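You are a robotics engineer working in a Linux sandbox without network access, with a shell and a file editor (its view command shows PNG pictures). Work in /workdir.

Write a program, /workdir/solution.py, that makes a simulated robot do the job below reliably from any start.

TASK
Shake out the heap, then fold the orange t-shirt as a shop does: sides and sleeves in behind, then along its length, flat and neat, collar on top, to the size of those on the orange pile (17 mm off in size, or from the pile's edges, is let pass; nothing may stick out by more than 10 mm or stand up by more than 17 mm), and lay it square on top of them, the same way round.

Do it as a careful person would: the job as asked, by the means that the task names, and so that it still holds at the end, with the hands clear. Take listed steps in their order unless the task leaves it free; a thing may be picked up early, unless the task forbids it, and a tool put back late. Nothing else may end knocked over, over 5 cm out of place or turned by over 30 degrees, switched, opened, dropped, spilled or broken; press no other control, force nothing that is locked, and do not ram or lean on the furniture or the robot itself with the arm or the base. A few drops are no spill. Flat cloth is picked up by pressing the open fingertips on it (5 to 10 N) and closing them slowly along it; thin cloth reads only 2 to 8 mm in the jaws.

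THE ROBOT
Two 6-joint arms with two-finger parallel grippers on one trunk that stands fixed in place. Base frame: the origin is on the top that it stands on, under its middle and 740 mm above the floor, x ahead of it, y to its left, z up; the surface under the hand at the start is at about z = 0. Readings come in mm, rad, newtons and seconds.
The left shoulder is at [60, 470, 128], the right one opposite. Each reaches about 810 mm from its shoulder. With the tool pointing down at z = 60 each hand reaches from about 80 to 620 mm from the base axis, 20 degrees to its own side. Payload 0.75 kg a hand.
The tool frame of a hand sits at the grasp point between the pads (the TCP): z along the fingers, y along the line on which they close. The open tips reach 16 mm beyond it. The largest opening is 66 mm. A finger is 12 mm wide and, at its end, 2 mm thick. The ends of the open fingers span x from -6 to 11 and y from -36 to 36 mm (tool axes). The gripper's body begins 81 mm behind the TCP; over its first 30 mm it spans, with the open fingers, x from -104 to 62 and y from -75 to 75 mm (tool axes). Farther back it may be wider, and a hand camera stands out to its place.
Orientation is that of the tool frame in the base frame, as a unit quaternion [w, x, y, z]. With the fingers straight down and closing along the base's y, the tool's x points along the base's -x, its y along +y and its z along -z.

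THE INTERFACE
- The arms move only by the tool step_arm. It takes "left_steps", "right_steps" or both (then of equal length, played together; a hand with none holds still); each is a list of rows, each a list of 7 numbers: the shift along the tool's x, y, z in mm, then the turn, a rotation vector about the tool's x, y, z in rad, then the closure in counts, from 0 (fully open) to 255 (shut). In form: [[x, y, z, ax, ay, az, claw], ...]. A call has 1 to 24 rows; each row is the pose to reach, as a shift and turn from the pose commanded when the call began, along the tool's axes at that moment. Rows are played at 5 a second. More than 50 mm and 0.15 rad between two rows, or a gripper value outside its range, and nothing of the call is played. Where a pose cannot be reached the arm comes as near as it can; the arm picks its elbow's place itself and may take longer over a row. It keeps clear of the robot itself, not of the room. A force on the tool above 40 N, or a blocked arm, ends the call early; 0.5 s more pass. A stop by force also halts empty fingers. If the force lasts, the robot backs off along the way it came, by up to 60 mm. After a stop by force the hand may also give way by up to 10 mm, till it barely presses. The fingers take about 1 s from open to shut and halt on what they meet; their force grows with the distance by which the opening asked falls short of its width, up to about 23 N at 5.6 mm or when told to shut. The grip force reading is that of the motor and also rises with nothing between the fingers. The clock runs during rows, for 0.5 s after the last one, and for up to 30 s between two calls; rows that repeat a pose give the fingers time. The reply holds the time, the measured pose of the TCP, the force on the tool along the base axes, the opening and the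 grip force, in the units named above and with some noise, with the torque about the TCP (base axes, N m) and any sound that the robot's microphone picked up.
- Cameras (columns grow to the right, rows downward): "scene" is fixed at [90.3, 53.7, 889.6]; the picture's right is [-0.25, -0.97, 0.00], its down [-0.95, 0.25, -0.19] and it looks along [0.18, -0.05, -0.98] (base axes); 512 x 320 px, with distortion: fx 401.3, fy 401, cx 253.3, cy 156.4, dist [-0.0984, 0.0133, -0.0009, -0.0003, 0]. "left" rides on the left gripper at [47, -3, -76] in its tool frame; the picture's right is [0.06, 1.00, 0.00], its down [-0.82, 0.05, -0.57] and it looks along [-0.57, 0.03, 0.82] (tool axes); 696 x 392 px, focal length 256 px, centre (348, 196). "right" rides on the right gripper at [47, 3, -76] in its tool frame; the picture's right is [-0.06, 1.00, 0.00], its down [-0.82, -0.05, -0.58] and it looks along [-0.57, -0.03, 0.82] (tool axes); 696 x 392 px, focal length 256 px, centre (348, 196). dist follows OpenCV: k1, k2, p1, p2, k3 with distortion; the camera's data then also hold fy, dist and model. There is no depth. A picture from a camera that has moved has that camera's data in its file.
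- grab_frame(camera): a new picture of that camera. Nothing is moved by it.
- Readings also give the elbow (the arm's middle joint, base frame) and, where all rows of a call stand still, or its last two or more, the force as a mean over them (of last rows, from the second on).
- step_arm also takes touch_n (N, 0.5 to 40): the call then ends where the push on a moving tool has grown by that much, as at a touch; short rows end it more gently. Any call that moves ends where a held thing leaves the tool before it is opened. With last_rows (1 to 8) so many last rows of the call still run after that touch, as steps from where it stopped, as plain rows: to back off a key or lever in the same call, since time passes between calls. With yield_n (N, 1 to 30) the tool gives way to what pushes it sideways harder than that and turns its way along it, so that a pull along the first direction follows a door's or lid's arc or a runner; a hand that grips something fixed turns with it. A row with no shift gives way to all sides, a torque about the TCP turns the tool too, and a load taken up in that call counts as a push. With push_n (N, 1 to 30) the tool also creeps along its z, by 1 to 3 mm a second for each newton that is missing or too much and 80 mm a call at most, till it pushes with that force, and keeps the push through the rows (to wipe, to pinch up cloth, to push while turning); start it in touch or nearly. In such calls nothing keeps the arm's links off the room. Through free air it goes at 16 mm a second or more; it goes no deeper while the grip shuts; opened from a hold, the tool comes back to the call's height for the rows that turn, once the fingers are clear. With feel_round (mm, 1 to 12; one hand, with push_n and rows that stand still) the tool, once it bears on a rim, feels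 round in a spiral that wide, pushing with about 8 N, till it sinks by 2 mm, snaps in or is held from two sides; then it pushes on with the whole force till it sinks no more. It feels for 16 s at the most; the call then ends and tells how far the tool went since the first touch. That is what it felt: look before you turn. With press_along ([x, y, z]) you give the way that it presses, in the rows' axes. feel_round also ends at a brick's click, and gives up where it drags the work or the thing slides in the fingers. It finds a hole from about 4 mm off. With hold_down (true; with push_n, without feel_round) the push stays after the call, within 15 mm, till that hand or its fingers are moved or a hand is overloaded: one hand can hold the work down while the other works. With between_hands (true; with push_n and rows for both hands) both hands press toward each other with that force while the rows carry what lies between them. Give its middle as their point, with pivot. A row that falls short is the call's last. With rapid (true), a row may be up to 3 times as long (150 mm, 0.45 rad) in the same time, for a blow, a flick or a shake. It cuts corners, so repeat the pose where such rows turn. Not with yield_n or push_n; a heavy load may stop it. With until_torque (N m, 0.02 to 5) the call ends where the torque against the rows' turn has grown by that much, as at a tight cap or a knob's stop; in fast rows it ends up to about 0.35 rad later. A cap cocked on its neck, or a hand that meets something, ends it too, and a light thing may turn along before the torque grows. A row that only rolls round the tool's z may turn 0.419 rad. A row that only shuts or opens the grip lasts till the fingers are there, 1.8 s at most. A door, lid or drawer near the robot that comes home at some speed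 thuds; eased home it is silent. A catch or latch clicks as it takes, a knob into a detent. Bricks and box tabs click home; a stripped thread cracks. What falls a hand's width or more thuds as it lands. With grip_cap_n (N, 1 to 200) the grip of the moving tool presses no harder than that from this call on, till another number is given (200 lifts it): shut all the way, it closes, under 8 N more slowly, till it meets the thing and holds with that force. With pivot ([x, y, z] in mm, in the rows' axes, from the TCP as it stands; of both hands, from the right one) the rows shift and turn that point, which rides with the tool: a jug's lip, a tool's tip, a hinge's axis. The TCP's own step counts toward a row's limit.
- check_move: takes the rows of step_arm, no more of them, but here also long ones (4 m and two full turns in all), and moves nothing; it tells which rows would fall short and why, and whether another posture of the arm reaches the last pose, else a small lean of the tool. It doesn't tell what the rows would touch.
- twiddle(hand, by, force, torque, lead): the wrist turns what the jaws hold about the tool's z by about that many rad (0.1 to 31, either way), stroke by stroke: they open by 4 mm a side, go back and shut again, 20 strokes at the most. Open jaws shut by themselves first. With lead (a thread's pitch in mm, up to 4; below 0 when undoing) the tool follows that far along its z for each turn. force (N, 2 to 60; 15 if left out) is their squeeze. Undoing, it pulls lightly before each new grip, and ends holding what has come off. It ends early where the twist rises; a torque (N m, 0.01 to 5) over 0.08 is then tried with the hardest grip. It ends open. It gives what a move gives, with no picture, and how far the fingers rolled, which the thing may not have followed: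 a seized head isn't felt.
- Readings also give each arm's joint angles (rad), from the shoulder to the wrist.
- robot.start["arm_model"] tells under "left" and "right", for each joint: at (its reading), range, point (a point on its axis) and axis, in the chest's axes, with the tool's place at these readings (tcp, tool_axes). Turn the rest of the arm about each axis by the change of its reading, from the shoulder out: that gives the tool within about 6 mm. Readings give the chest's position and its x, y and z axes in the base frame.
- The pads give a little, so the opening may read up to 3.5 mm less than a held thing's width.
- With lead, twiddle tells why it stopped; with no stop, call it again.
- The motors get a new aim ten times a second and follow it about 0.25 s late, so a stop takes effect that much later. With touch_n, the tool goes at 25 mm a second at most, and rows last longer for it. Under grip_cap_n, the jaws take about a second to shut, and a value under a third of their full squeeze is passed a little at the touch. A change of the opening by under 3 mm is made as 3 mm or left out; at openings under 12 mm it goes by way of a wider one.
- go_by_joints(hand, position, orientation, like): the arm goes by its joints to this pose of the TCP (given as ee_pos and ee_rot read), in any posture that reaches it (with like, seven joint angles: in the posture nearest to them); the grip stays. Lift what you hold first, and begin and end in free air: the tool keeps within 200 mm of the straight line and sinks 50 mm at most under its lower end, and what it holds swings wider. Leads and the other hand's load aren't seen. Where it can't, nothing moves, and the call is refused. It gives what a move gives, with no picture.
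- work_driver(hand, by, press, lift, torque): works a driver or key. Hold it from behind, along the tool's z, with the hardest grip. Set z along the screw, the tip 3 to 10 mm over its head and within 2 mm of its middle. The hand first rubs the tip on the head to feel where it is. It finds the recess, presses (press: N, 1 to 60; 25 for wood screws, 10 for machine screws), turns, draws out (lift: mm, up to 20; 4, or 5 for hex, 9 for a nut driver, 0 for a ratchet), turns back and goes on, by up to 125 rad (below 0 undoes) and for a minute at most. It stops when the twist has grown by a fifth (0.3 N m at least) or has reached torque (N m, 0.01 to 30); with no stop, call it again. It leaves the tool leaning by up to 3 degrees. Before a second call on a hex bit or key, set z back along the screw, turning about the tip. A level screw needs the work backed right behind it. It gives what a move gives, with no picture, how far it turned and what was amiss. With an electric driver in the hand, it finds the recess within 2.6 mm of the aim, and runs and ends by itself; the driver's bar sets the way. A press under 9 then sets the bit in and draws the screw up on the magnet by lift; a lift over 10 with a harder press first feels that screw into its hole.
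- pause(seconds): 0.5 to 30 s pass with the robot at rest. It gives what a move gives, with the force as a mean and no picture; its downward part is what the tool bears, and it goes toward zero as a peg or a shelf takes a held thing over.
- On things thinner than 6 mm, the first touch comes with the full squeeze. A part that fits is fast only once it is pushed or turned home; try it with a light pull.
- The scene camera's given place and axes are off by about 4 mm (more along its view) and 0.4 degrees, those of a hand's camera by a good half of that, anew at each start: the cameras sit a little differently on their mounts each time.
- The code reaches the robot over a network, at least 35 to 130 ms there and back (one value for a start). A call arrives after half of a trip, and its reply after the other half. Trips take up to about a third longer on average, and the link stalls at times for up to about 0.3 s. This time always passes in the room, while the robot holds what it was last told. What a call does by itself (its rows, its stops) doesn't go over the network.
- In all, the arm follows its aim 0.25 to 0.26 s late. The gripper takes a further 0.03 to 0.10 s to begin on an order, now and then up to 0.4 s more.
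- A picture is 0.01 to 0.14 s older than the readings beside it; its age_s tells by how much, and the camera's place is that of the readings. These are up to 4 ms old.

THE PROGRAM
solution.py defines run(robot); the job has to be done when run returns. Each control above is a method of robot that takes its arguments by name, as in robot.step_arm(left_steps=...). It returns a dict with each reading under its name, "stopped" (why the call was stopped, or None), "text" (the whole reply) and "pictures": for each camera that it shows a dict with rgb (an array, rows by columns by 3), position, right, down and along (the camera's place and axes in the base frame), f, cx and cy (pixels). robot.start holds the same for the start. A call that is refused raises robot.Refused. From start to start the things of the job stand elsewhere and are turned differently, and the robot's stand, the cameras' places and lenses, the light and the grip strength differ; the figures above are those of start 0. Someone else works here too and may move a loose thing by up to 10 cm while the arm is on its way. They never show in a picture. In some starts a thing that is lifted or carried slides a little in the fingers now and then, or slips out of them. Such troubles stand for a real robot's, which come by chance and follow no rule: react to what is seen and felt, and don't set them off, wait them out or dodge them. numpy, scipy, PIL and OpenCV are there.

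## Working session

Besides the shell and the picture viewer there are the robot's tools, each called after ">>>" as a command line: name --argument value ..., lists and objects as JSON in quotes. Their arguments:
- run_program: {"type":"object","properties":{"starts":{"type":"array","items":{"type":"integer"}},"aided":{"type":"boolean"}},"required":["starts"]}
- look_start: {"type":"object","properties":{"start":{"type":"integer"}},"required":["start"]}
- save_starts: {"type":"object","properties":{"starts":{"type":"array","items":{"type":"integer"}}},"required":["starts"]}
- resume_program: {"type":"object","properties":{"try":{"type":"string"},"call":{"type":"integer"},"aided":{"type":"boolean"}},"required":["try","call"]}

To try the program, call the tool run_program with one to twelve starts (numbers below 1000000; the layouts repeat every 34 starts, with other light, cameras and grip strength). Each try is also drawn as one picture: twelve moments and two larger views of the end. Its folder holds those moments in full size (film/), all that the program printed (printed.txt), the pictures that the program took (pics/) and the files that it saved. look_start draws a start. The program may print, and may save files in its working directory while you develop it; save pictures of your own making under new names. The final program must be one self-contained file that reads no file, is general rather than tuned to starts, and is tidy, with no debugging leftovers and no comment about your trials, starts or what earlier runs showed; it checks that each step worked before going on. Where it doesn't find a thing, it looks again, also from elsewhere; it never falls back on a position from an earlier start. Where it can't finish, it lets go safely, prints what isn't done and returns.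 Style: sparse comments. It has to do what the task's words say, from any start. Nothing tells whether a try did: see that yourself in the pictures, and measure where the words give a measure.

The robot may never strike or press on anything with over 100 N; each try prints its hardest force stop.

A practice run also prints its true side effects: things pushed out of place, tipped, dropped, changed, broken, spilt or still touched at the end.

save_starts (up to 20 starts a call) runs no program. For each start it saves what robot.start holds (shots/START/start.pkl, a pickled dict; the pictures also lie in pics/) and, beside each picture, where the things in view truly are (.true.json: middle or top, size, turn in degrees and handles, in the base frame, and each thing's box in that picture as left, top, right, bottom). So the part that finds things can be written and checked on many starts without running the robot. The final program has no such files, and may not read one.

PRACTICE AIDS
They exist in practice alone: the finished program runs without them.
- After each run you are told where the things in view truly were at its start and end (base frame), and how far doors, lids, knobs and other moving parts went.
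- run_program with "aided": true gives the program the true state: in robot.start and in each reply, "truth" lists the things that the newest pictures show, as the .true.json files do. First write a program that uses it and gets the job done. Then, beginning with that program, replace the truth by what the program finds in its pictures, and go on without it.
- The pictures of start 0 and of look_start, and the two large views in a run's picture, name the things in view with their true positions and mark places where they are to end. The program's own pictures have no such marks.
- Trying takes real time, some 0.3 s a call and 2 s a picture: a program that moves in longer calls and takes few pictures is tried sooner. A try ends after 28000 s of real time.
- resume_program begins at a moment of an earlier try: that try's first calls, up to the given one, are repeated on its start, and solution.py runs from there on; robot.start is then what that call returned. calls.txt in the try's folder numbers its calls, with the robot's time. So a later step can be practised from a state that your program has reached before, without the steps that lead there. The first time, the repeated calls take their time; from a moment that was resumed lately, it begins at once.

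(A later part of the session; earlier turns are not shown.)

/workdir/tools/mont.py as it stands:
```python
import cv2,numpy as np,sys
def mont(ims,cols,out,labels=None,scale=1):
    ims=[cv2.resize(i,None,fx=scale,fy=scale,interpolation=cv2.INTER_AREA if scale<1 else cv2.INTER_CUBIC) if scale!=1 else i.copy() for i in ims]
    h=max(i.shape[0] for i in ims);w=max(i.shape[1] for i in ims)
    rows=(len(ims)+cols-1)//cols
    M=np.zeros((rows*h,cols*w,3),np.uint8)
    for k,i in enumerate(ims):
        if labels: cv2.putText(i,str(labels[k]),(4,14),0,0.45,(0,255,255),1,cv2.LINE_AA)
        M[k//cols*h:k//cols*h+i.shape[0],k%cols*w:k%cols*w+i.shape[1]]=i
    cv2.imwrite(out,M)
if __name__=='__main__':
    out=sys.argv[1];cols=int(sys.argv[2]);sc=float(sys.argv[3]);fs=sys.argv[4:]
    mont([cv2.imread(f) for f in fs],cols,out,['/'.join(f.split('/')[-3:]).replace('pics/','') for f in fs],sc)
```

```bash
cd /workdir && cat g/b_see.py g/c_find.py
```

```text
def project(cam, P):
    P = P - cam["position"]
    z = np.maximum(P @ cam["along"], 1e-3)
    x, y = P @ cam["right"] / z, P @ cam["down"] / z
    if cam.get("dist") is not None:
        k1, k2, p1, p2, k3 = cam["dist"]
        r2 = np.minimum(x * x + y * y, 2.0)
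        g = 1 + r2 * (k1 + r2 * (k2 + r2 * k3))
        x, y = x * g + 2 * p1 * x * y + p2 * (r2 + 2 * x * x), y * g + p1 * (r2 + 2 * y * y) + 2 * p2 * x * y
    return np.stack([cam["f"] * x + cam["cx"], cam.get("fy", cam["f"]) * y + cam["cy"]], -1)


def patch(centre, radius, res=2.0, yaw=0.0):
    """A square grid of table points; its first index runs along `yaw`, its second to the left of that."""
    k = np.arange(-radius, radius + res / 2, res)
    return centre + k[:, None, None] * heading(yaw) + k[None, :, None] * left_of(heading(yaw))


def depth_in(P, centre, yaw, size):
    """How far points lie inside a rectangle; negative outside it."""
    d = heading(yaw)
    a, b = size[0] / 2 - abs((P - centre) @ d), size[1] / 2 - abs((P - centre) @ left_of(d))
    return np.where((a < 0) & (b < 0), -np.hypot(a, b), np.minimum(a, b))


def climb(score, start, steps, rounds=5):
    """Pattern search for the maximum of `score`."""
    x, best = np.array(start, float), score(np.array(start, float))
    for steps in np.multiply.outer(0.5 ** np.arange(rounds), np.diag(steps)):
        for _ in range(12):
            value, y = max(((score(x + s), x + s) for s in (*steps, *-steps)), key=lambda o: o[0])
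            if value <= best:
                break
            best, x = value, y
    return x, best


class Picture:
    """A camera picture sorted into layers: +1 where orange (or blue), -1 where not, 0 where the robot hides it."""

    def __init__(self, cam):
        self.cam = cam
        rgb = cv2.GaussianBlur(cam["rgb"].astype(np.float32), (0, 0), 0.7) + 3
        warm, bright = np.log(rgb[..., 0] / rgb[..., 2]), rgb.max(-1)
        light = np.percentile(bright, 85)
        plain = (bright > 0.45 * light) & (warm > -0.25) & (warm < 0.5)
        warm -= np.median(warm[plain]) if plain.sum() > 500 else 0.1
        orange, blue = np.clip((warm - 0.45) / 0.25, -1, 1), np.clip((-warm - 0.25) / 0.12, -1, 1)
        dark = (bright < 0.36 * light) & (orange < 0.5) & ((blue < 0.5) | (bright < 0.2 * light))
        dark = cv2.dilate(cv2.morphologyEx(dark.astype(np.uint8), cv2.MORPH_OPEN, np.ones((3, 3))), np.ones((5, 5)))
        seen = 1 - dark.astype(np.float32)
        self.layers = {"orange": orange * seen, "blue": blue * seen, "seen": seen, "light": np.log(rgb[..., 0])}

    def at(self, P, z, layer="orange"):
        uv = project(self.cam, np.concatenate([P, np.full(P.shape[:-1] + (1,), z)], -1)).clip(-9, 9999).astype(np.float32)
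        uv = uv.reshape(-1, P.shape[-2] if P.ndim > 1 else 1, 2)
        return cv2.remap(self.layers[layer], uv, None, cv2.INTER_LINEAR).reshape(P.shape[:-1])

    def lifted(self, P, z, to):
        """Where the sight lines to points at height z pass the height `to`."""
        eye = self.cam["position"]
        return eye[:2] + (P - eye[:2]) * (eye[2] - to) / (eye[2] - z)


class Map:
    """Pictures read as one map of cloth that reaches from z - half to z + half: +1 on it, -1 off it, 0 where none shows it."""

    def __init__(self, pictures, z, half=0.0, pile=None):
        self.pictures, self.z, self.half, self.pile = list(pictures), z, half, pile

    def at(self, P, layer="orange"):
        found, unseen = np.zeros(P.shape[:-1], np.float32), np.ones(P.shape[:-1], bool)
        for picture in self.pictures:
            value, seen = picture.at(P, self.z, layer), picture.at(P, self.z, "seen") > 0.99
            if self.half and layer == "orange":
                value = np.minimum(*(picture.at(P, self.z + k * self.half) for k in (-1, 1)))
            if self.pile and layer == "orange":
                size = (self.pile.origin, self.pile.yaw, PILE + 38)
                value[np.maximum(depth_in(P, *size), depth_in(picture.lifted(P, self.z, PILE_TOP), *size)) > 0] = -1
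            found[unseen & seen] = value[unseen & seen]
            unseen &= ~seen
        return found

    def add(self, picture, centre):
        """Adds a hand's picture, its camera turned so that it agrees with the others round `centre`."""
        P, cam = patch(centre, 200, 5.0), picture.cam
        known = self.at(P)

        def agreement(turn):
            Q = Rotation.from_rotvec(turn).as_matrix()
            picture.cam = {**cam, **{k: Q @ cam[k] for k in ("right", "down", "along")}}
            return (picture.at(P, self.z) * known - abs(picture.at(P, self.z) * known)).sum() - 3e3 * turn @ turn

        agreement(climb(agreement, (0, 0, 0), (0.04, 0.04, 0.04))[0])
        self.pictures.append(picture)

    def shows(self, P):
        return self.at(P, "seen") > 0.5

    def rim(self, inside, out, far=120):
        """Where the cloth ends on the way from `inside` along `out`; None if that is not seen."""
        s = self.at(inside + np.arange(0, far, 1.0)[:, None] * out)
        off = np.flatnonzero(np.convolve(s < -0.3, np.ones(6), "valid") == 6)
        on = np.flatnonzero(s[:off[0]] > 0.2) if len(off) else []
        if not len(on) or off[0] - on[-1] > 8:
            return None
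        return inside + (on[-1] + off[0]) / 2 * out

    def edge(self, inside, out, half, far=120):
        """A straight piece of outline as (point, outward normal), sought across +-half; None if not seen."""
        along = left_of(out)
        found = [self.rim(inside + s * along, out, far) for s in np.linspace(-half, half, 21)]
        found = np.array([p - inside for p in found if p is not None]).reshape(-1, 2)
        if len(found) < 8:
            return None
        s, d = found @ along, found @ out
        i, j = np.triu_indices(len(s), 3)
        slope = np.median((d[j] - d[i]) / (s[j] - s[i]))
        return inside + np.median(d - slope * s) * out, unit(out - slope * along)

    def outline(self, centre, radius, res=1.5):
        """The outline of the largest piece of cloth round `centre`; None if there is none."""
        mask = cv2.morphologyEx((self.at(patch(centre, radius, res)) > 0).astype(np.uint8), cv2.MORPH_OPEN, np.ones((3, 3)))
        largest = max(cv2.findContours(mask, cv2.RETR_EXTERNAL, cv2.CHAIN_APPROX_NONE)[0], key=cv2.contourArea, default=None)
        if largest is None or cv2.contourArea(largest) * res**2 < 2500:
            return None
        return largest[:, 0, ::-1] * res - radius + centre


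def meet(a, b):
    return np.linalg.solve(np.array([a[1], b[1]]), [a[0] @ a[1], b[0] @ b[1]])


def shift_between(wide, close, centre, guess, reach=28, radius=70):
    """How far from its place in `wide` the outline round `centre` lies in `close`."""
    near = patch(centre, radius)
    known = (wide.at(near) * np.exp(-norm(near - centre) ** 2 / (2 * 36.0**2))).astype(np.float32)
    shifts, best = patch(vec(0, 0), reach), (-np.inf, guess)
    for yaw in (0, -0.05, 0.05, -0.1, 0.1):
        seen = close.at(patch(centre + guess, radius + reach, yaw=yaw))
        fit = cv2.matchTemplate(seen, known, cv2.TM_CCORR) - cv2.matchTemplate(abs(seen), abs(known), cv2.TM_CCORR)
        fit = fit / (abs(known).sum() + 1) - 5e-5 * norm(shifts) ** 2 - 0.6 * yaw**2
        k = np.unravel_index(fit.argmax(), fit.shape)
        if fit[k] > best[0]:
            best = fit[k], guess + turned(shifts[k], yaw)
    return best[1]


def follow(before, after, F, guess):
    """Where the end of cloth at the origin of F has gone from one map to the next."""
    s, t = np.meshgrid(np.arange(-150, 40, 3.0), np.arange(-130, 131, 3.0))
    known = before.at(F.at(s, t))

    def score(x):
        both = known * after.at(guess.moved(x[0], x[1], x[2] / 100).at(s, t))
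        return (both - abs(both)).sum() - 0.02 * (x * x) @ (1, 1, 30)

    x = climb(score, (0, 0, 0), (12, 12, 6))[0]
    return guess.moved(x[0], x[1], x[2] / 100)


def find_limit(picture):
    """How far ahead the table reaches and whether a wall stands there; None if that is not seen."""
    xs = np.arange(400, 800, 2.0)
    P = np.stack(np.meshgrid(xs, np.arange(-420, 420, 6.0), indexing="ij"), -1)
    bare = (picture.at(P, 0) < -0.99) & (picture.at(P, 0, "blue") < -0.5)
    slope = np.diff(picture.at(P, 0, "light"), axis=0)
    light = np.cumsum([np.median(s[m]) if m.sum() > 5 else 0 for s, m in zip(slope, bare[1:] & bare[:-1])])
    fallen = np.flatnonzero(light[:-18] - light[18:] > 0.15)
    if not len(fallen):
        return None
    k = fallen[0] + 18
    low = k + np.argmin(light[k:k + 12])
    if light[k - 6] - light[k] > 0.12 and light[low:low + 12].max() - light[low] < 0.06:
        return xs[k], False
    return xs[low], True


def spot_pile(pictures):
    """A rough place for the pile, by the blue board under it; None if no board is in view."""
    P, T = patch(vec(200, 0), 700, 6.0), patch(vec(0, 0), 198, 6.0)
    view = Map(pictures, 15)
    orange, blue = view.at(P), view.at(P, "blue")
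    bare = ((orange < 0) & (blue < 0)).astype(np.float32)
    if (blue > 0.5).sum() < 25:
        return None
    best = (0, None)
    for yaw in np.arange(0, math.pi, 0.13):
        board, shirts = (np.clip(depth_in(T, 0, yaw, size) / 6 + 0.5, 0, 1).astype(np.float32) for size in (BOARD, PILE))
        rim, middle, wrong = (cv2.matchTemplate(a, b, cv2.TM_CCORR) for a, b in (
            (blue.clip(0), 2 * board - 3 * shirts), (orange.clip(0), shirts), (bare, board)))
        fit = np.minimum(rim + 0.3 * middle, 4 * np.minimum(rim, middle)) - wrong
        k = np.unravel_index(fit.argmax(), fit.shape)
        if fit[k] > best[0]:
            best = fit[k], Frame(P[k[0] + 33, k[1] + 33], yaw)
    return best[1]


def fit_pile(picture, guess, near=None, trust=1.0):
    """The pile's frame that best explains its silhouette, all round or close to one point, and the share of it seen."""
    P = patch(guess.origin, 200, 2.5) if near is None else patch(near, 110, 2.0)
    P = P[abs(depth_in(picture.lifted(P, 30, 30), guess.origin, guess.yaw, PILE)) < 60]
    weight = 1.0 if near is None else np.exp(-norm(P - near) ** 2 / (2 * 55.0**2))
    seen, levels = picture.at(P[None], 30)[0] * weight, [picture.lifted(P, 30, z) for z in (19, 41)]
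    pivot = guess.origin if near is None else near

    def frame(x):
        return Frame(pivot + x[:2] + turned(guess.origin - pivot, x[2] / 100), guess.yaw + x[2] / 100)

    def score(x):
        F = frame(x)
        depth = np.maximum(*(depth_in(Q, F.origin, F.yaw, PILE - 36) for Q in levels)) + 18
        return seen @ np.clip(depth / 4, -1, 1) - 0.02 * trust * (x * x) @ (1, 1, 3)

    F = frame(climb(score, (0, 0, 0), (8, 8, 6))[0])
    rim = abs(depth_in(P, F.origin, F.yaw, PILE)) < 12
    return F, float((picture.at(P[None], 30, "seen")[0][rim] > 0.5).mean()) if rim.any() else 0.0


def toward_collar(picture, pile):
    """The pile's frame with v toward the collar, which is the end that shows dark lines."""
    lines = []
    for F in (pile, Frame(pile.origin, wrap(pile.yaw + math.pi))):
        P = patch(F.at(0, 60), 36, 1.5, F.yaw)
        light = picture.at(P, PILE_TOP, "light")
        light = cv2.GaussianBlur(light, (0, 0), 1.5) - cv2.GaussianBlur(light, (0, 0), 5)
        cloth = cv2.erode(picture.at(P, PILE_TOP), np.ones((17, 17))) > 0.5
        lines.append((light[cloth].std() if cloth.mean() > 0.2 else 0.015, F))
    log("collar lines", [round(float(v), 4) for v, _ in lines])  # DEBUG
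    return max(lines, key=lambda o: o[0])[1]


def farthest_ends(outline):
    hull = cv2.convexHull(outline.astype(np.float32))[:, 0].astype(float)
    i, j = np.unravel_index(norm(hull[:, None] - hull).argmax(), (len(hull),) * 2)
    return hull[i], hull[j]


def corner(view, tip, radius=32):
    """The middle of the cloth round a corner of its outline."""
    P = patch(tip, radius)
    P = P[(view.at(P) > 0) & (norm(P - tip) < radius)]
    return P.mean(0) if len(P) else tip


def fit_shirt(view, guess):
    """The frame (origin in the middle of the hem) that fits the shirt's far half, and how well, up to 1."""
    line = np.array([(0, 0), HEM, ARMPIT, CUFF_LOW, CUFF, SEAM, COLLAR])
    marks, signs = [], []
    for a, b, weight in zip(line, line[1:], (0.7, 1, 0.3, 0.3, 0.5, 1)):
        along = a + np.arange(0, 1, 6 / norm(b - a))[:, None] * (b - a)
        for off in (-26, -14, -5, 5, 14, 26):
            marks.append(along + off * left_of(unit(b - a)))
            signs.append(np.full(len(along), -weight * np.sign(off)))
    marks, signs = np.concatenate(marks), np.concatenate(signs)
    middle = guess.at(200, 120)

    def frame(x):
        return Frame(middle + x[:2] + turned(guess.origin - middle, x[2] / 200), guess.yaw + x[2] / 200)

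    def score(x):
        return view.at(frame(x).at(*marks.T)) @ signs / abs(signs).sum()

    starts = sorted(itertools.product(range(-100, 101, 25), range(-100, 101, 25), range(-120, 121, 30)), key=lambda x: -score(vec(*x)))
    x, fit = max((climb(score, x, (10, 10, 10), 4) for x in starts[:4]), key=lambda o: o[1])
    return frame(x), fit


def find_hem(view, outline):
    """The two corners of the hem and the way from it into the shirt; None unless it lies free."""
    hull, found = cv2.approxPolyDP(cv2.convexHull(outline.astype(np.float32)), 3, True)[:, 0].astype(float), []
    for a, b in itertools.permutations(hull, 2):
        F = Frame((a + b) / 2, angle_of(b - a))
        if not 260 < norm(b - a) < 340 or F.of(outline)[0].min() < -40:
            continue
        hem = view.edge(F.at(45, 0), -F.u, 125, 80)
        sides = [view.edge(F.at(36, k * 110), k * F.v, 20, 80) for k in (-1, 1)]
        if hem and all(sides) and max(abs(side[1] @ hem[1]) for side in sides) < 0.5:
            corners = [meet(hem, side) for side in sides]
            gaps = [norm(outline - p).min() for p in (*corners, *np.linspace(*corners, 7))]
            found.append((max(gaps) + abs(norm(corners[0] - corners[1]) - 2 * HEM[1]) / 2, corners, -hem[1]))
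    flaw, corners, inward = min(found, key=lambda o: o[0], default=(99, None, None))
    log("hem flaw", round(flaw))  # DEBUG
    return (corners, inward) if flaw < 36 else None


def collar_point(outline, F, t):
    """The point of the collar that stands out most, looked for about `t` from the frame's axis."""
    s, across = F.of(outline)
    return outline[np.argmax(np.where(abs(across - t) < 32, s + 0.05 * across, -1e9))]


def neckline(view, point, F):
    """How clearly the deep neckline of the shirt's front runs from the collar's far point."""
    best = 0.0
    for skew, depth in itertools.product((-0.15, 0, 0.15), (56, 64, 72)):
        G = Frame(point, F.yaw + skew)
        r, a = np.meshgrid(np.linspace(0.65, 1.4, 26), np.linspace(0.4, 1.15, 16))
        P = G.at(-depth * r * np.sin(a), 56 * (r * np.cos(a) - 1))
        light = cv2.blur(view.at(P, "light"), (3, 3))
        for k in range(9, 16):
            dip = np.minimum(light[:, k - 7:k - 3].max(1), light[:, k + 4:k + 8].max(1)) - light[:, k]
            best = max(best, np.percentile(dip, 25))
    return best
```

```bash
cd /workdir && cat tools/glib.py tools/score.py tools/endv.py tools/grid.py tools/lg.py; ls runs | grep 029; ls tools
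```

```text
import sys,glob,json,numpy as np,cv2,types
sys.path.insert(0,'/workdir/tools')
from mont import mont
def build():
    S=types.ModuleType('S'); exec(compile(''.join(open(f).read() for f in sorted(glob.glob('/workdir/g/[a-y]_*.py'))),'all','exec'),S.__dict__); S.log=lambda *a:None; return S
def cam(p,mirror=False):
    c=json.load(open(p.replace('.png','.json')))
    for k in ('position','right','down','along'): c[k]=np.array(c[k],float)*([1,-1,1] if mirror else 1)
    c['rgb']=cv2.imread(p)[...,::-1].copy(); return c
SHOTS=sorted(int(d.split('/')[-1]) for d in glob.glob('/workdir/shots/*'))
def truth(n): return json.load(open(f'/workdir/shots/{n}/pics/000_scene.true.json'))['things']
def tagged(d):
    L=open(d+'/log.txt').read().split('\n');tags=['start']+[l[3:].strip() for l in L if l.startswith('==')]
    return dict(zip(tags,sorted(glob.glob(d+'/pics/*_scene.png'))))
def tags(d):
    """[(tag, scene picture path, last truth line)] of a run in the new log format"""
    L=open(d+'/log.txt').read().split('\n');fs=sorted(glob.glob(d+'/pics/*_scene.png'));out=[];tr=''
    for i,l in enumerate(L):
        if l.startswith('    truth'): tr=l
        if l.startswith('=='):
            t,n=l[3:].rsplit(' ',1);out.append((t,fs[int(n)],tr))
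    return out
def runs(pat): return sorted([d for g in pat.split(',') for d in glob.glob('/workdir/runs/'+g)],key=lambda d:(d.split('/')[-1][:3],int(d.split('start')[-1])))
def mirrored(d): return 'mirrored True' in open(d+'/log.txt').read()
def data(d): return [json.loads(l) for l in open(d+'/data.jsonl')]
import sys; sys.path.insert(0,'/workdir/tools')
import glib,numpy as np
def state(d,t=1e9):
    sh=pl=None
    for r in glib.data(d):
        if r['time']>t: break
        for x in r.get('truth') or []:
            if x['name']=='orange t-shirt': sh=x
            if x['name'].startswith('folded') and x['centre'][2]>30: pl=x
    return sh,pl
def line(sh,pl):
    a=np.radians(pl['yaw']+90);v=np.array([np.cos(a),np.sin(a)]);u=np.array([-v[1],v[0]])
    f=lambda p:[round((np.array(p[:2])-pl['centre'][:2])@u),round((np.array(p[:2])-pl['centre'][:2])@v)]
    C=sorted((f(p) for p in sh['corners']),key=lambda p:(p[1]>0,p[0]))
    return f"corners {C} neck {f(sh['neck'])} hem {[f(p) for p in sh['own_corners'][:2]]} cuffs {[f(p) for p in sh['own_corners'][2:]]} mid {f(sh['centre'])} z {sh['centre'][2]:.0f} top {sh['top_z']:.0f}".replace(', ',',')
if __name__=='__main__':
    for d in glib.runs(sys.argv[1]): print(d.split('/')[-1],line(*state(d)))
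import sys; sys.path.insert(0,'/workdir/tools')
from mont import mont; import glib,cv2,glob,numpy as np
S=glib.build()
# endv.py pat tags cols: pictures in the true pile's frame (collar up), at z
def pile(d,which=-1):
    P=[t for r in glib.data(d) for t in (r.get('truth') or []) if t['name'].startswith('folded') and t['centre'][2]>30]
    p=P[which];return S.Frame(p['centre'][:2],np.radians(p['yaw']+90))
def view(c,F,z,r=190,res=1.0,box=True):
    k=np.arange(r,-r,-res);T,Sx=np.meshgrid(k,k,indexing='ij');P=F.at(Sx,T)
    uv=S.project(c,np.concatenate([P,np.full(P.shape[:-1]+(1,),z)],-1)).astype(np.float32)
    im=cv2.remap(c['rgb'][...,::-1].copy(),uv,None,cv2.INTER_CUBIC)
    if box:
        for (a,b),col in (((94.5,114.5),(0,255,0)),):
            cv2.rectangle(im,(int((r-a)/res),int((r-b)/res)),(int((r+a)/res),int((r+b)/res)),col,1)
    return im
if __name__=='__main__':
    ims=[];lab=[]
    for d in glib.runs(sys.argv[1]):
        T=glib.tags(d)
        if not any(x[0]=='laid' for x in T): continue
        F=pile(d);n=d.split('start')[-1]
        for t in sys.argv[2].split(','):
            if t=='over':
                f=sorted(glob.glob(d+'/pics/*_'+('right' if glib.mirrored(d) else 'left')+'.png'))[-1];tr=T[-1][2]
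            else:
                x=[x for x in T if x[0]==t]
                if not x: continue
                _,f,tr=x[-1]
            ims.append(view(glib.cam(f),F,65));lab.append(n+' '+t+' '+tr.split('top ')[-1])
    mont(ims,int(sys.argv[3]),'/workdir/view/a.png',lab)
import sys; sys.path.insert(0,'/workdir/tools')
from geo import *; from mont import mont; import glib
# grid.py '016_*' 'tag,tag#1,tag#-1' x0 x1 y0 y1 res cols [z]: tagged scene pictures, in the mirrored world
want=sys.argv[2].split(','); a=[float(v) for v in sys.argv[3:]];ims=[];lab=[]
for d in glib.runs(sys.argv[1]):
    T=glib.tags(d)
    for t in want:
        t,_,n=t.partition('#');ks=[x for x in T if x[0]==t]
        if ks and len(ks)>int(n or 0):
            _,f,tr=ks[int(n or 0)];c=glib.cam(f,glib.mirrored(d))
            ims.append(top(c,c['rgb'][...,::-1].copy(),a[6] if len(a)>6 else 0,*a[:5])); lab.append(d.split('start')[-1]+' '+t+' '+tr.split('top ')[-1])
mont(ims,int(a[5]),'/workdir/view/a.png',lab)
import sys,re
# lg.py dir t0 t1 [truth]
t=0
for l in open(sys.argv[1]+'/log.txt'):
    m=re.match(r'\[t=([\d.]+)',l)
    if m: t=float(m.group(1))
    if float(sys.argv[2])<=t<=float(sys.argv[3]) and (len(sys.argv)>4 or not l.startswith('    truth')): print(re.sub(r' r=\d+','',l.rstrip())[:230])
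029_start544
029_start545
029_start546
029_start547
029_start548
029_start549
029_start553
029_start554
029_start556
029_start557
029_start564
029_start568
after.py
balls.py
brief.py
build.py
cam6.py
ed.py
endv.py
fake.py
fake2.py
fake3.py
geo.py
glib.py
grid.py
kp.py
lagfit.py
layouts.pkl
layv.py
lg.py
lib.py
mkids.py
mont.py
pilemove.py
pileshape.py
pnp.py
reach2.py
reach3.py
score.py
seq.py
sightv.py
stackv.py
towv.py
variants.py
```

```bash
cd /workdir && python3 tools/score.py '029_*'; python3 tools/endv.py '029_*' 'landed,laid,over' 9
```

```text
029_start544 corners [[-74,-105],[100,-115],[-56,105],[105,91]] neck [17,110] hem [[44,71],[-33,72]] cuffs [[-84,0],[81,-10]] mid [9,-11] z 62 top 88
029_start545 corners [[-97,-92],[84,-121],[-70,107],[115,73]] neck [34,100] hem [[32,68],[-46,60]] cuffs [[-95,14],[58,24]] mid [-1,-14] z 62 top 88
029_start546 corners [[-67,-106],[120,-134],[-59,93],[114,94]] neck [62,99] hem [[84,39],[10,53]] cuffs [[26,22],[104,-1]] mid [39,-24] z 55 top 82
029_start547 corners [[-92,-102],[99,-131],[-75,98],[109,85]] neck [20,106] hem [[59,47],[-29,48]] cuffs [[-7,34],[-11,7]] mid [8,-21] z 61 top 84
029_start548 corners [[-74,-115],[86,-136],[-74,85],[114,81]] neck [19,96] hem [[73,41],[-47,45]] cuffs [[8,54],[-23,13]] mid [11,-24] z 61 top 87
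029_start549 corners [[-88,-122],[100,-130],[-71,89],[100,81]] neck [19,90] hem [[62,33],[-36,38]] cuffs [[48,-5],[33,-12]] mid [9,-32] z 60 top 83
029_start553 corners [[-59,-97],[116,-124],[-38,92],[158,73]] neck [63,105] hem [[90,59],[-2,74]] cuffs [[-81,8],[150,-30]] mid [47,-16] z 52 top 87
029_start554 corners [[-83,-106],[94,-85],[-115,89],[70,123]] neck [-18,118] hem [[9,100],[-51,69]] cuffs [[-11,44],[-39,4]] mid [-8,2] z 62 top 84
029_start556 corners [[-63,-113],[117,-101],[-76,94],[124,78]] neck [20,105] hem [[36,72],[-48,47]] cuffs [[-106,-30],[45,20]] mid [14,-18] z 60 top 86
029_start557 corners [[-88,-90],[86,-102],[-119,76],[116,78]] neck [19,115] hem [[20,76],[-77,80]] cuffs [[-17,23],[5,46]] mid [3,-4] z 61 top 88
029_start564 corners [[-56,-94],[109,-113],[-31,107],[141,94]] neck [88,102] hem [[61,63],[-17,73]] cuffs [[-83,-9],[108,11]] mid [42,-9] z 58 top 85
029_start568 corners [[12,329],[115,178],[205,435],[273,323]] neck [227,390] hem [[230,306],[168,396]] cuffs [[117,356],[153,361]] mid [139,311] z 15 top 50
```

View /workdir/view/a.png

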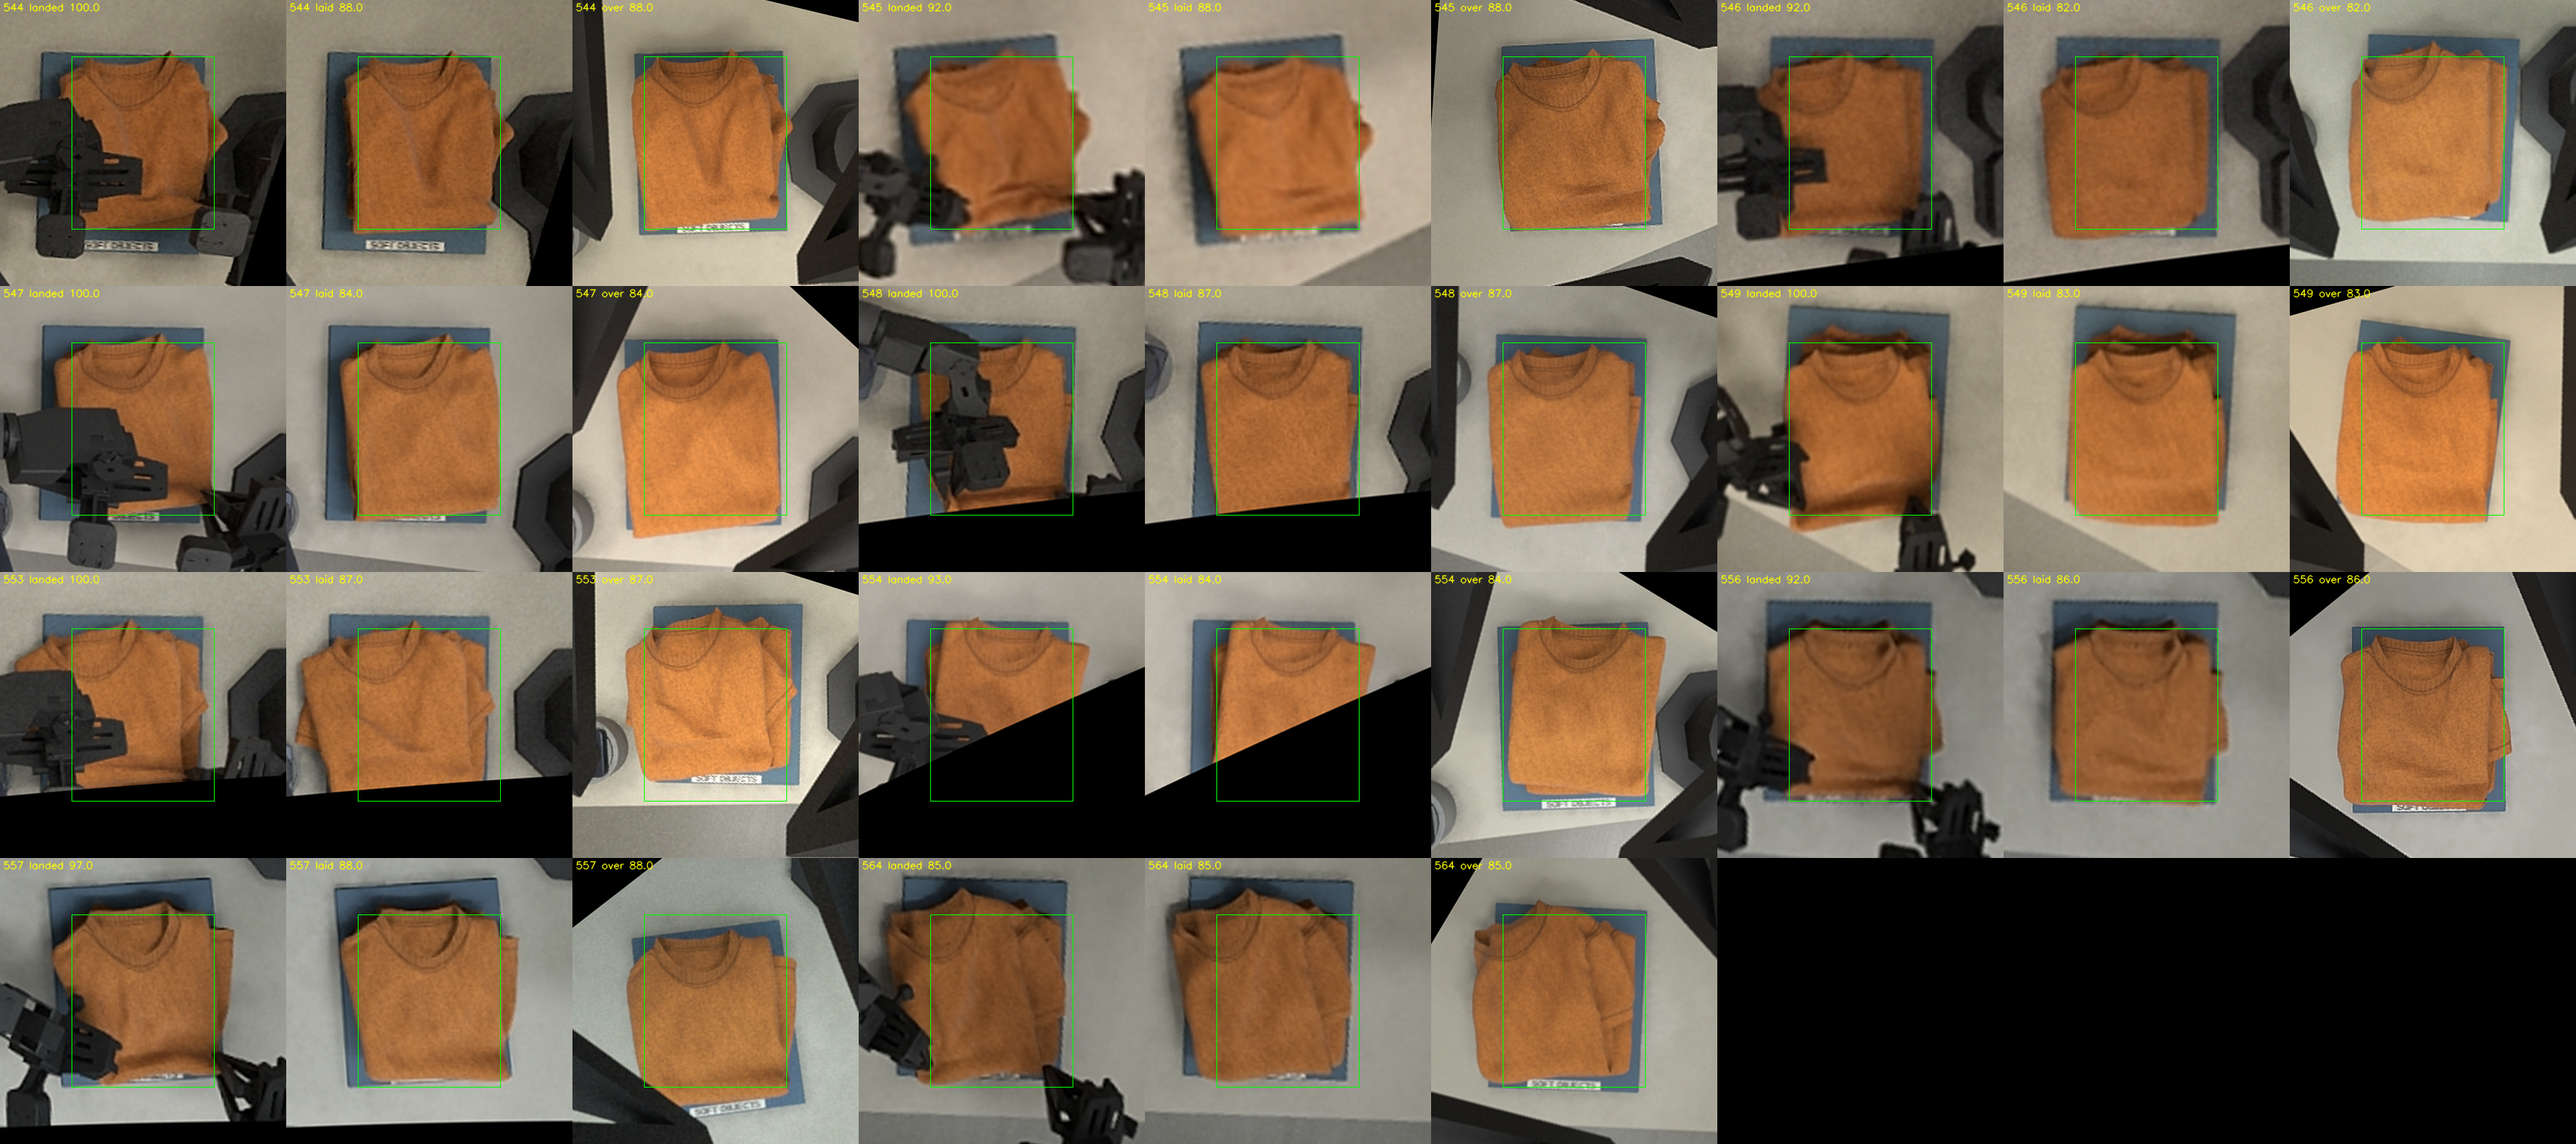

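```bash
cd /workdir && python3 tools/grid.py '029_*' 'strip,dragged,folded,stack' 60 600 -480 380 1.8 8; cat tools/geo.py | head -40; for d in runs/029_*; do echo $d; grep -E "^(order|held|moved|size)" $d/log.txt | tr '\n' ';'; echo; done
```

```text
import numpy as np,cv2,json,pickle
def project(c,P):
    P=np.asarray(P,float)-np.asarray(c['position'])
    x=P@np.asarray(c['right']);y=P@np.asarray(c['down']);z=P@np.asarray(c['along'])
    z=np.where(z<1,np.nan,z)
    x=x/z;y=y/z
    if 'dist' in c and c['dist'] is not None:
        k1,k2,p1,p2,k3=c['dist'];r2=x*x+y*y
        g=1+k1*r2+k2*r2*r2+k3*r2**3
        g=np.where(r2>1.8,np.nan,g)
        x,y=x*g+2*p1*x*y+p2*(r2+2*x*x),y*g+p1*(r2+2*y*y)+2*p2*x*y
    return np.stack([c['f']*x+c['cx'],c.get('fy',c['f'])*y+c['cy']],-1)
def top(c,rgb,z=0,x0=-350,x1=750,y0=-800,y1=800,res=2.5,grid=True):
    xs=np.arange(x1,x0,-res);ys=np.arange(y1,y0,-res)
    X,Y=np.meshgrid(xs,ys,indexing='ij')
    uv=np.nan_to_num(project(c,np.stack([X,Y,np.full_like(X,z)],-1)),nan=-99).astype(np.float32)
    im=cv2.remap(rgb,uv[...,0],uv[...,1],cv2.INTER_CUBIC)
    if grid:
        for x in range(int(np.ceil(x0/100))*100,int(x1),100):
            for y in range(int(np.ceil(y0/100))*100,int(y1),100):
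                cv2.circle(im,(int((y1-y)/res),int((x1-x)/res)),2 if x==0 or y==0 else 1,(0,255,0),-1)
    return im
def load(p):
    c=json.load(open(p.replace('.png','.json')));return c,cv2.imread(p)
runs/029_start544
size 439 187 stray 2 4 [ 306. -321.] 0.31;order 0 drag 250 cost 30;held [[404.0, 70.0], [405.0, -73.0]];moved [266.  25.] 0.019;size 242 202 stray 8 13 [214. 111.] -2.89;held [[36.0, -77.0], [22.0, 73.0]] sides [  94. -100.];
runs/029_start545
size 431 185 stray 1 1 [ 252. -326.] 0.04;order 0 drag 270 cost 27;held [[400.0, 73.0], [402.0, -73.0]];moved [288.  11.] 0.019;size 231 190 stray 9 3 [252. 142.] 3.09;held [[28.0, 71.0], [21.0, -79.0]] sides [ 96. -98.];
runs/029_start546
size 434 186 stray 1 3 [ 301. -306.] 0.21;order 0 drag 230 cost 32;held [[393.0, 69.0], [402.0, -75.0]];moved [248.  29.] 0.023;size 234 193 stray 0 1 [250. 119.] -3.0;held [[24.0, -71.0], [22.0, 76.0]] sides [ 96. -96.];
runs/029_start547
size 428 181 stray 4 6 [ 445. -358.] 0.52;order 0 drag 270 cost 20;held [[397.0, 67.0], [397.0, -68.0]];moved [291. -26.] -0.007;size 229 193 stray 1 2 [232.  26.] -2.9;held [[26.0, -73.0], [22.0, 78.0]] sides [ 98. -97.];
runs/029_start548
size 439 175 stray 6 4 [ 293. -342.] 0.18;order 0 drag 270 cost 31;held [[406.0, 67.0], [411.0, -67.0]];moved [278. -13.] -0.034;size 242 181 stray 2 4 [204. 105.] -2.98;held [[30.0, -68.0], [22.0, 65.0]] sides [ 89. -92.];
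runs/029_start549
size 427 178 stray 2 4 [ 308. -360.] 0.16;order 0 drag 250 cost 29;held [[401.0, 64.0], [396.0, -66.0]];moved [263.   3.] -0.026;size 234 185 stray 5 1 [270.  66.] 3.12;held [[28.0, 72.0], [17.0, -71.0]] sides [ 97. -93.];
runs/029_start553
size 433 173 stray 5 2 [ 419. -315.] 0.38;order 0 drag 230 cost 25;held [[400.0, 62.0], [401.0, -65.0]];moved [249.  22.] 0.004;size 231 207 stray 12 24 [286.  94.] -2.8;held [[25.0, -67.0], [21.0, 70.0]] sides [ 89. -94.];
runs/029_start554
size 437 178 stray 2 3 [ 393. -288.] 0.47;order 0 drag 230 cost 23;held [[399.0, 67.0], [405.0, -69.0]];moved [238.  -4.] -0.038;size 221 182 stray 2 2 [231.  80.] -2.9;held [[21.0, -66.0], [22.0, 72.0]] sides [ 92. -91.];
runs/029_start556
size 434 178 stray 1 1 [ 293. -360.] 0.2;order 0 drag 230 cost 35;held [[394.0, 72.0], [400.0, -71.0]];moved [236.   8.] -0.023;size 220 197 stray 11 5 [228.  52.] -2.97;held [[20.0, 65.0], [22.0, -86.0]] sides [  91. -104.];
runs/029_start557
size 438 186 stray 7 2 [ 323. -307.] 0.26;order 0 drag 190 cost 32;held [[383.0, 71.0], [407.0, -71.0]];moved [191.  17.] -0.019;size 220 191 stray 1 4 [251.  67.] -2.95;held [[27.0, 69.0], [19.0, -78.0]] sides [ 95. -98.];
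runs/029_start564
size 431 179 stray 1 2 [ 247. -319.] 0.09;order 0 drag 270 cost 37;held [[392.0, 70.0], [395.0, -69.0]];moved [294.   1.] 0.004;size 216 196 stray 5 11 [185. 147.] -2.95;held [[18.0, 60.0], [20.0, -87.0]] sides [  84. -104.];
runs/029_start568
size 433 179 stray 9 6 [ 220. -297.] 0.22;order 0 drag 210 cost 42;held [[410.0, 72.0], [401.0, -63.0]];moved [231.  17.] -0.007;size 231 198 stray 5 5 [143. 106.] -2.96;
```

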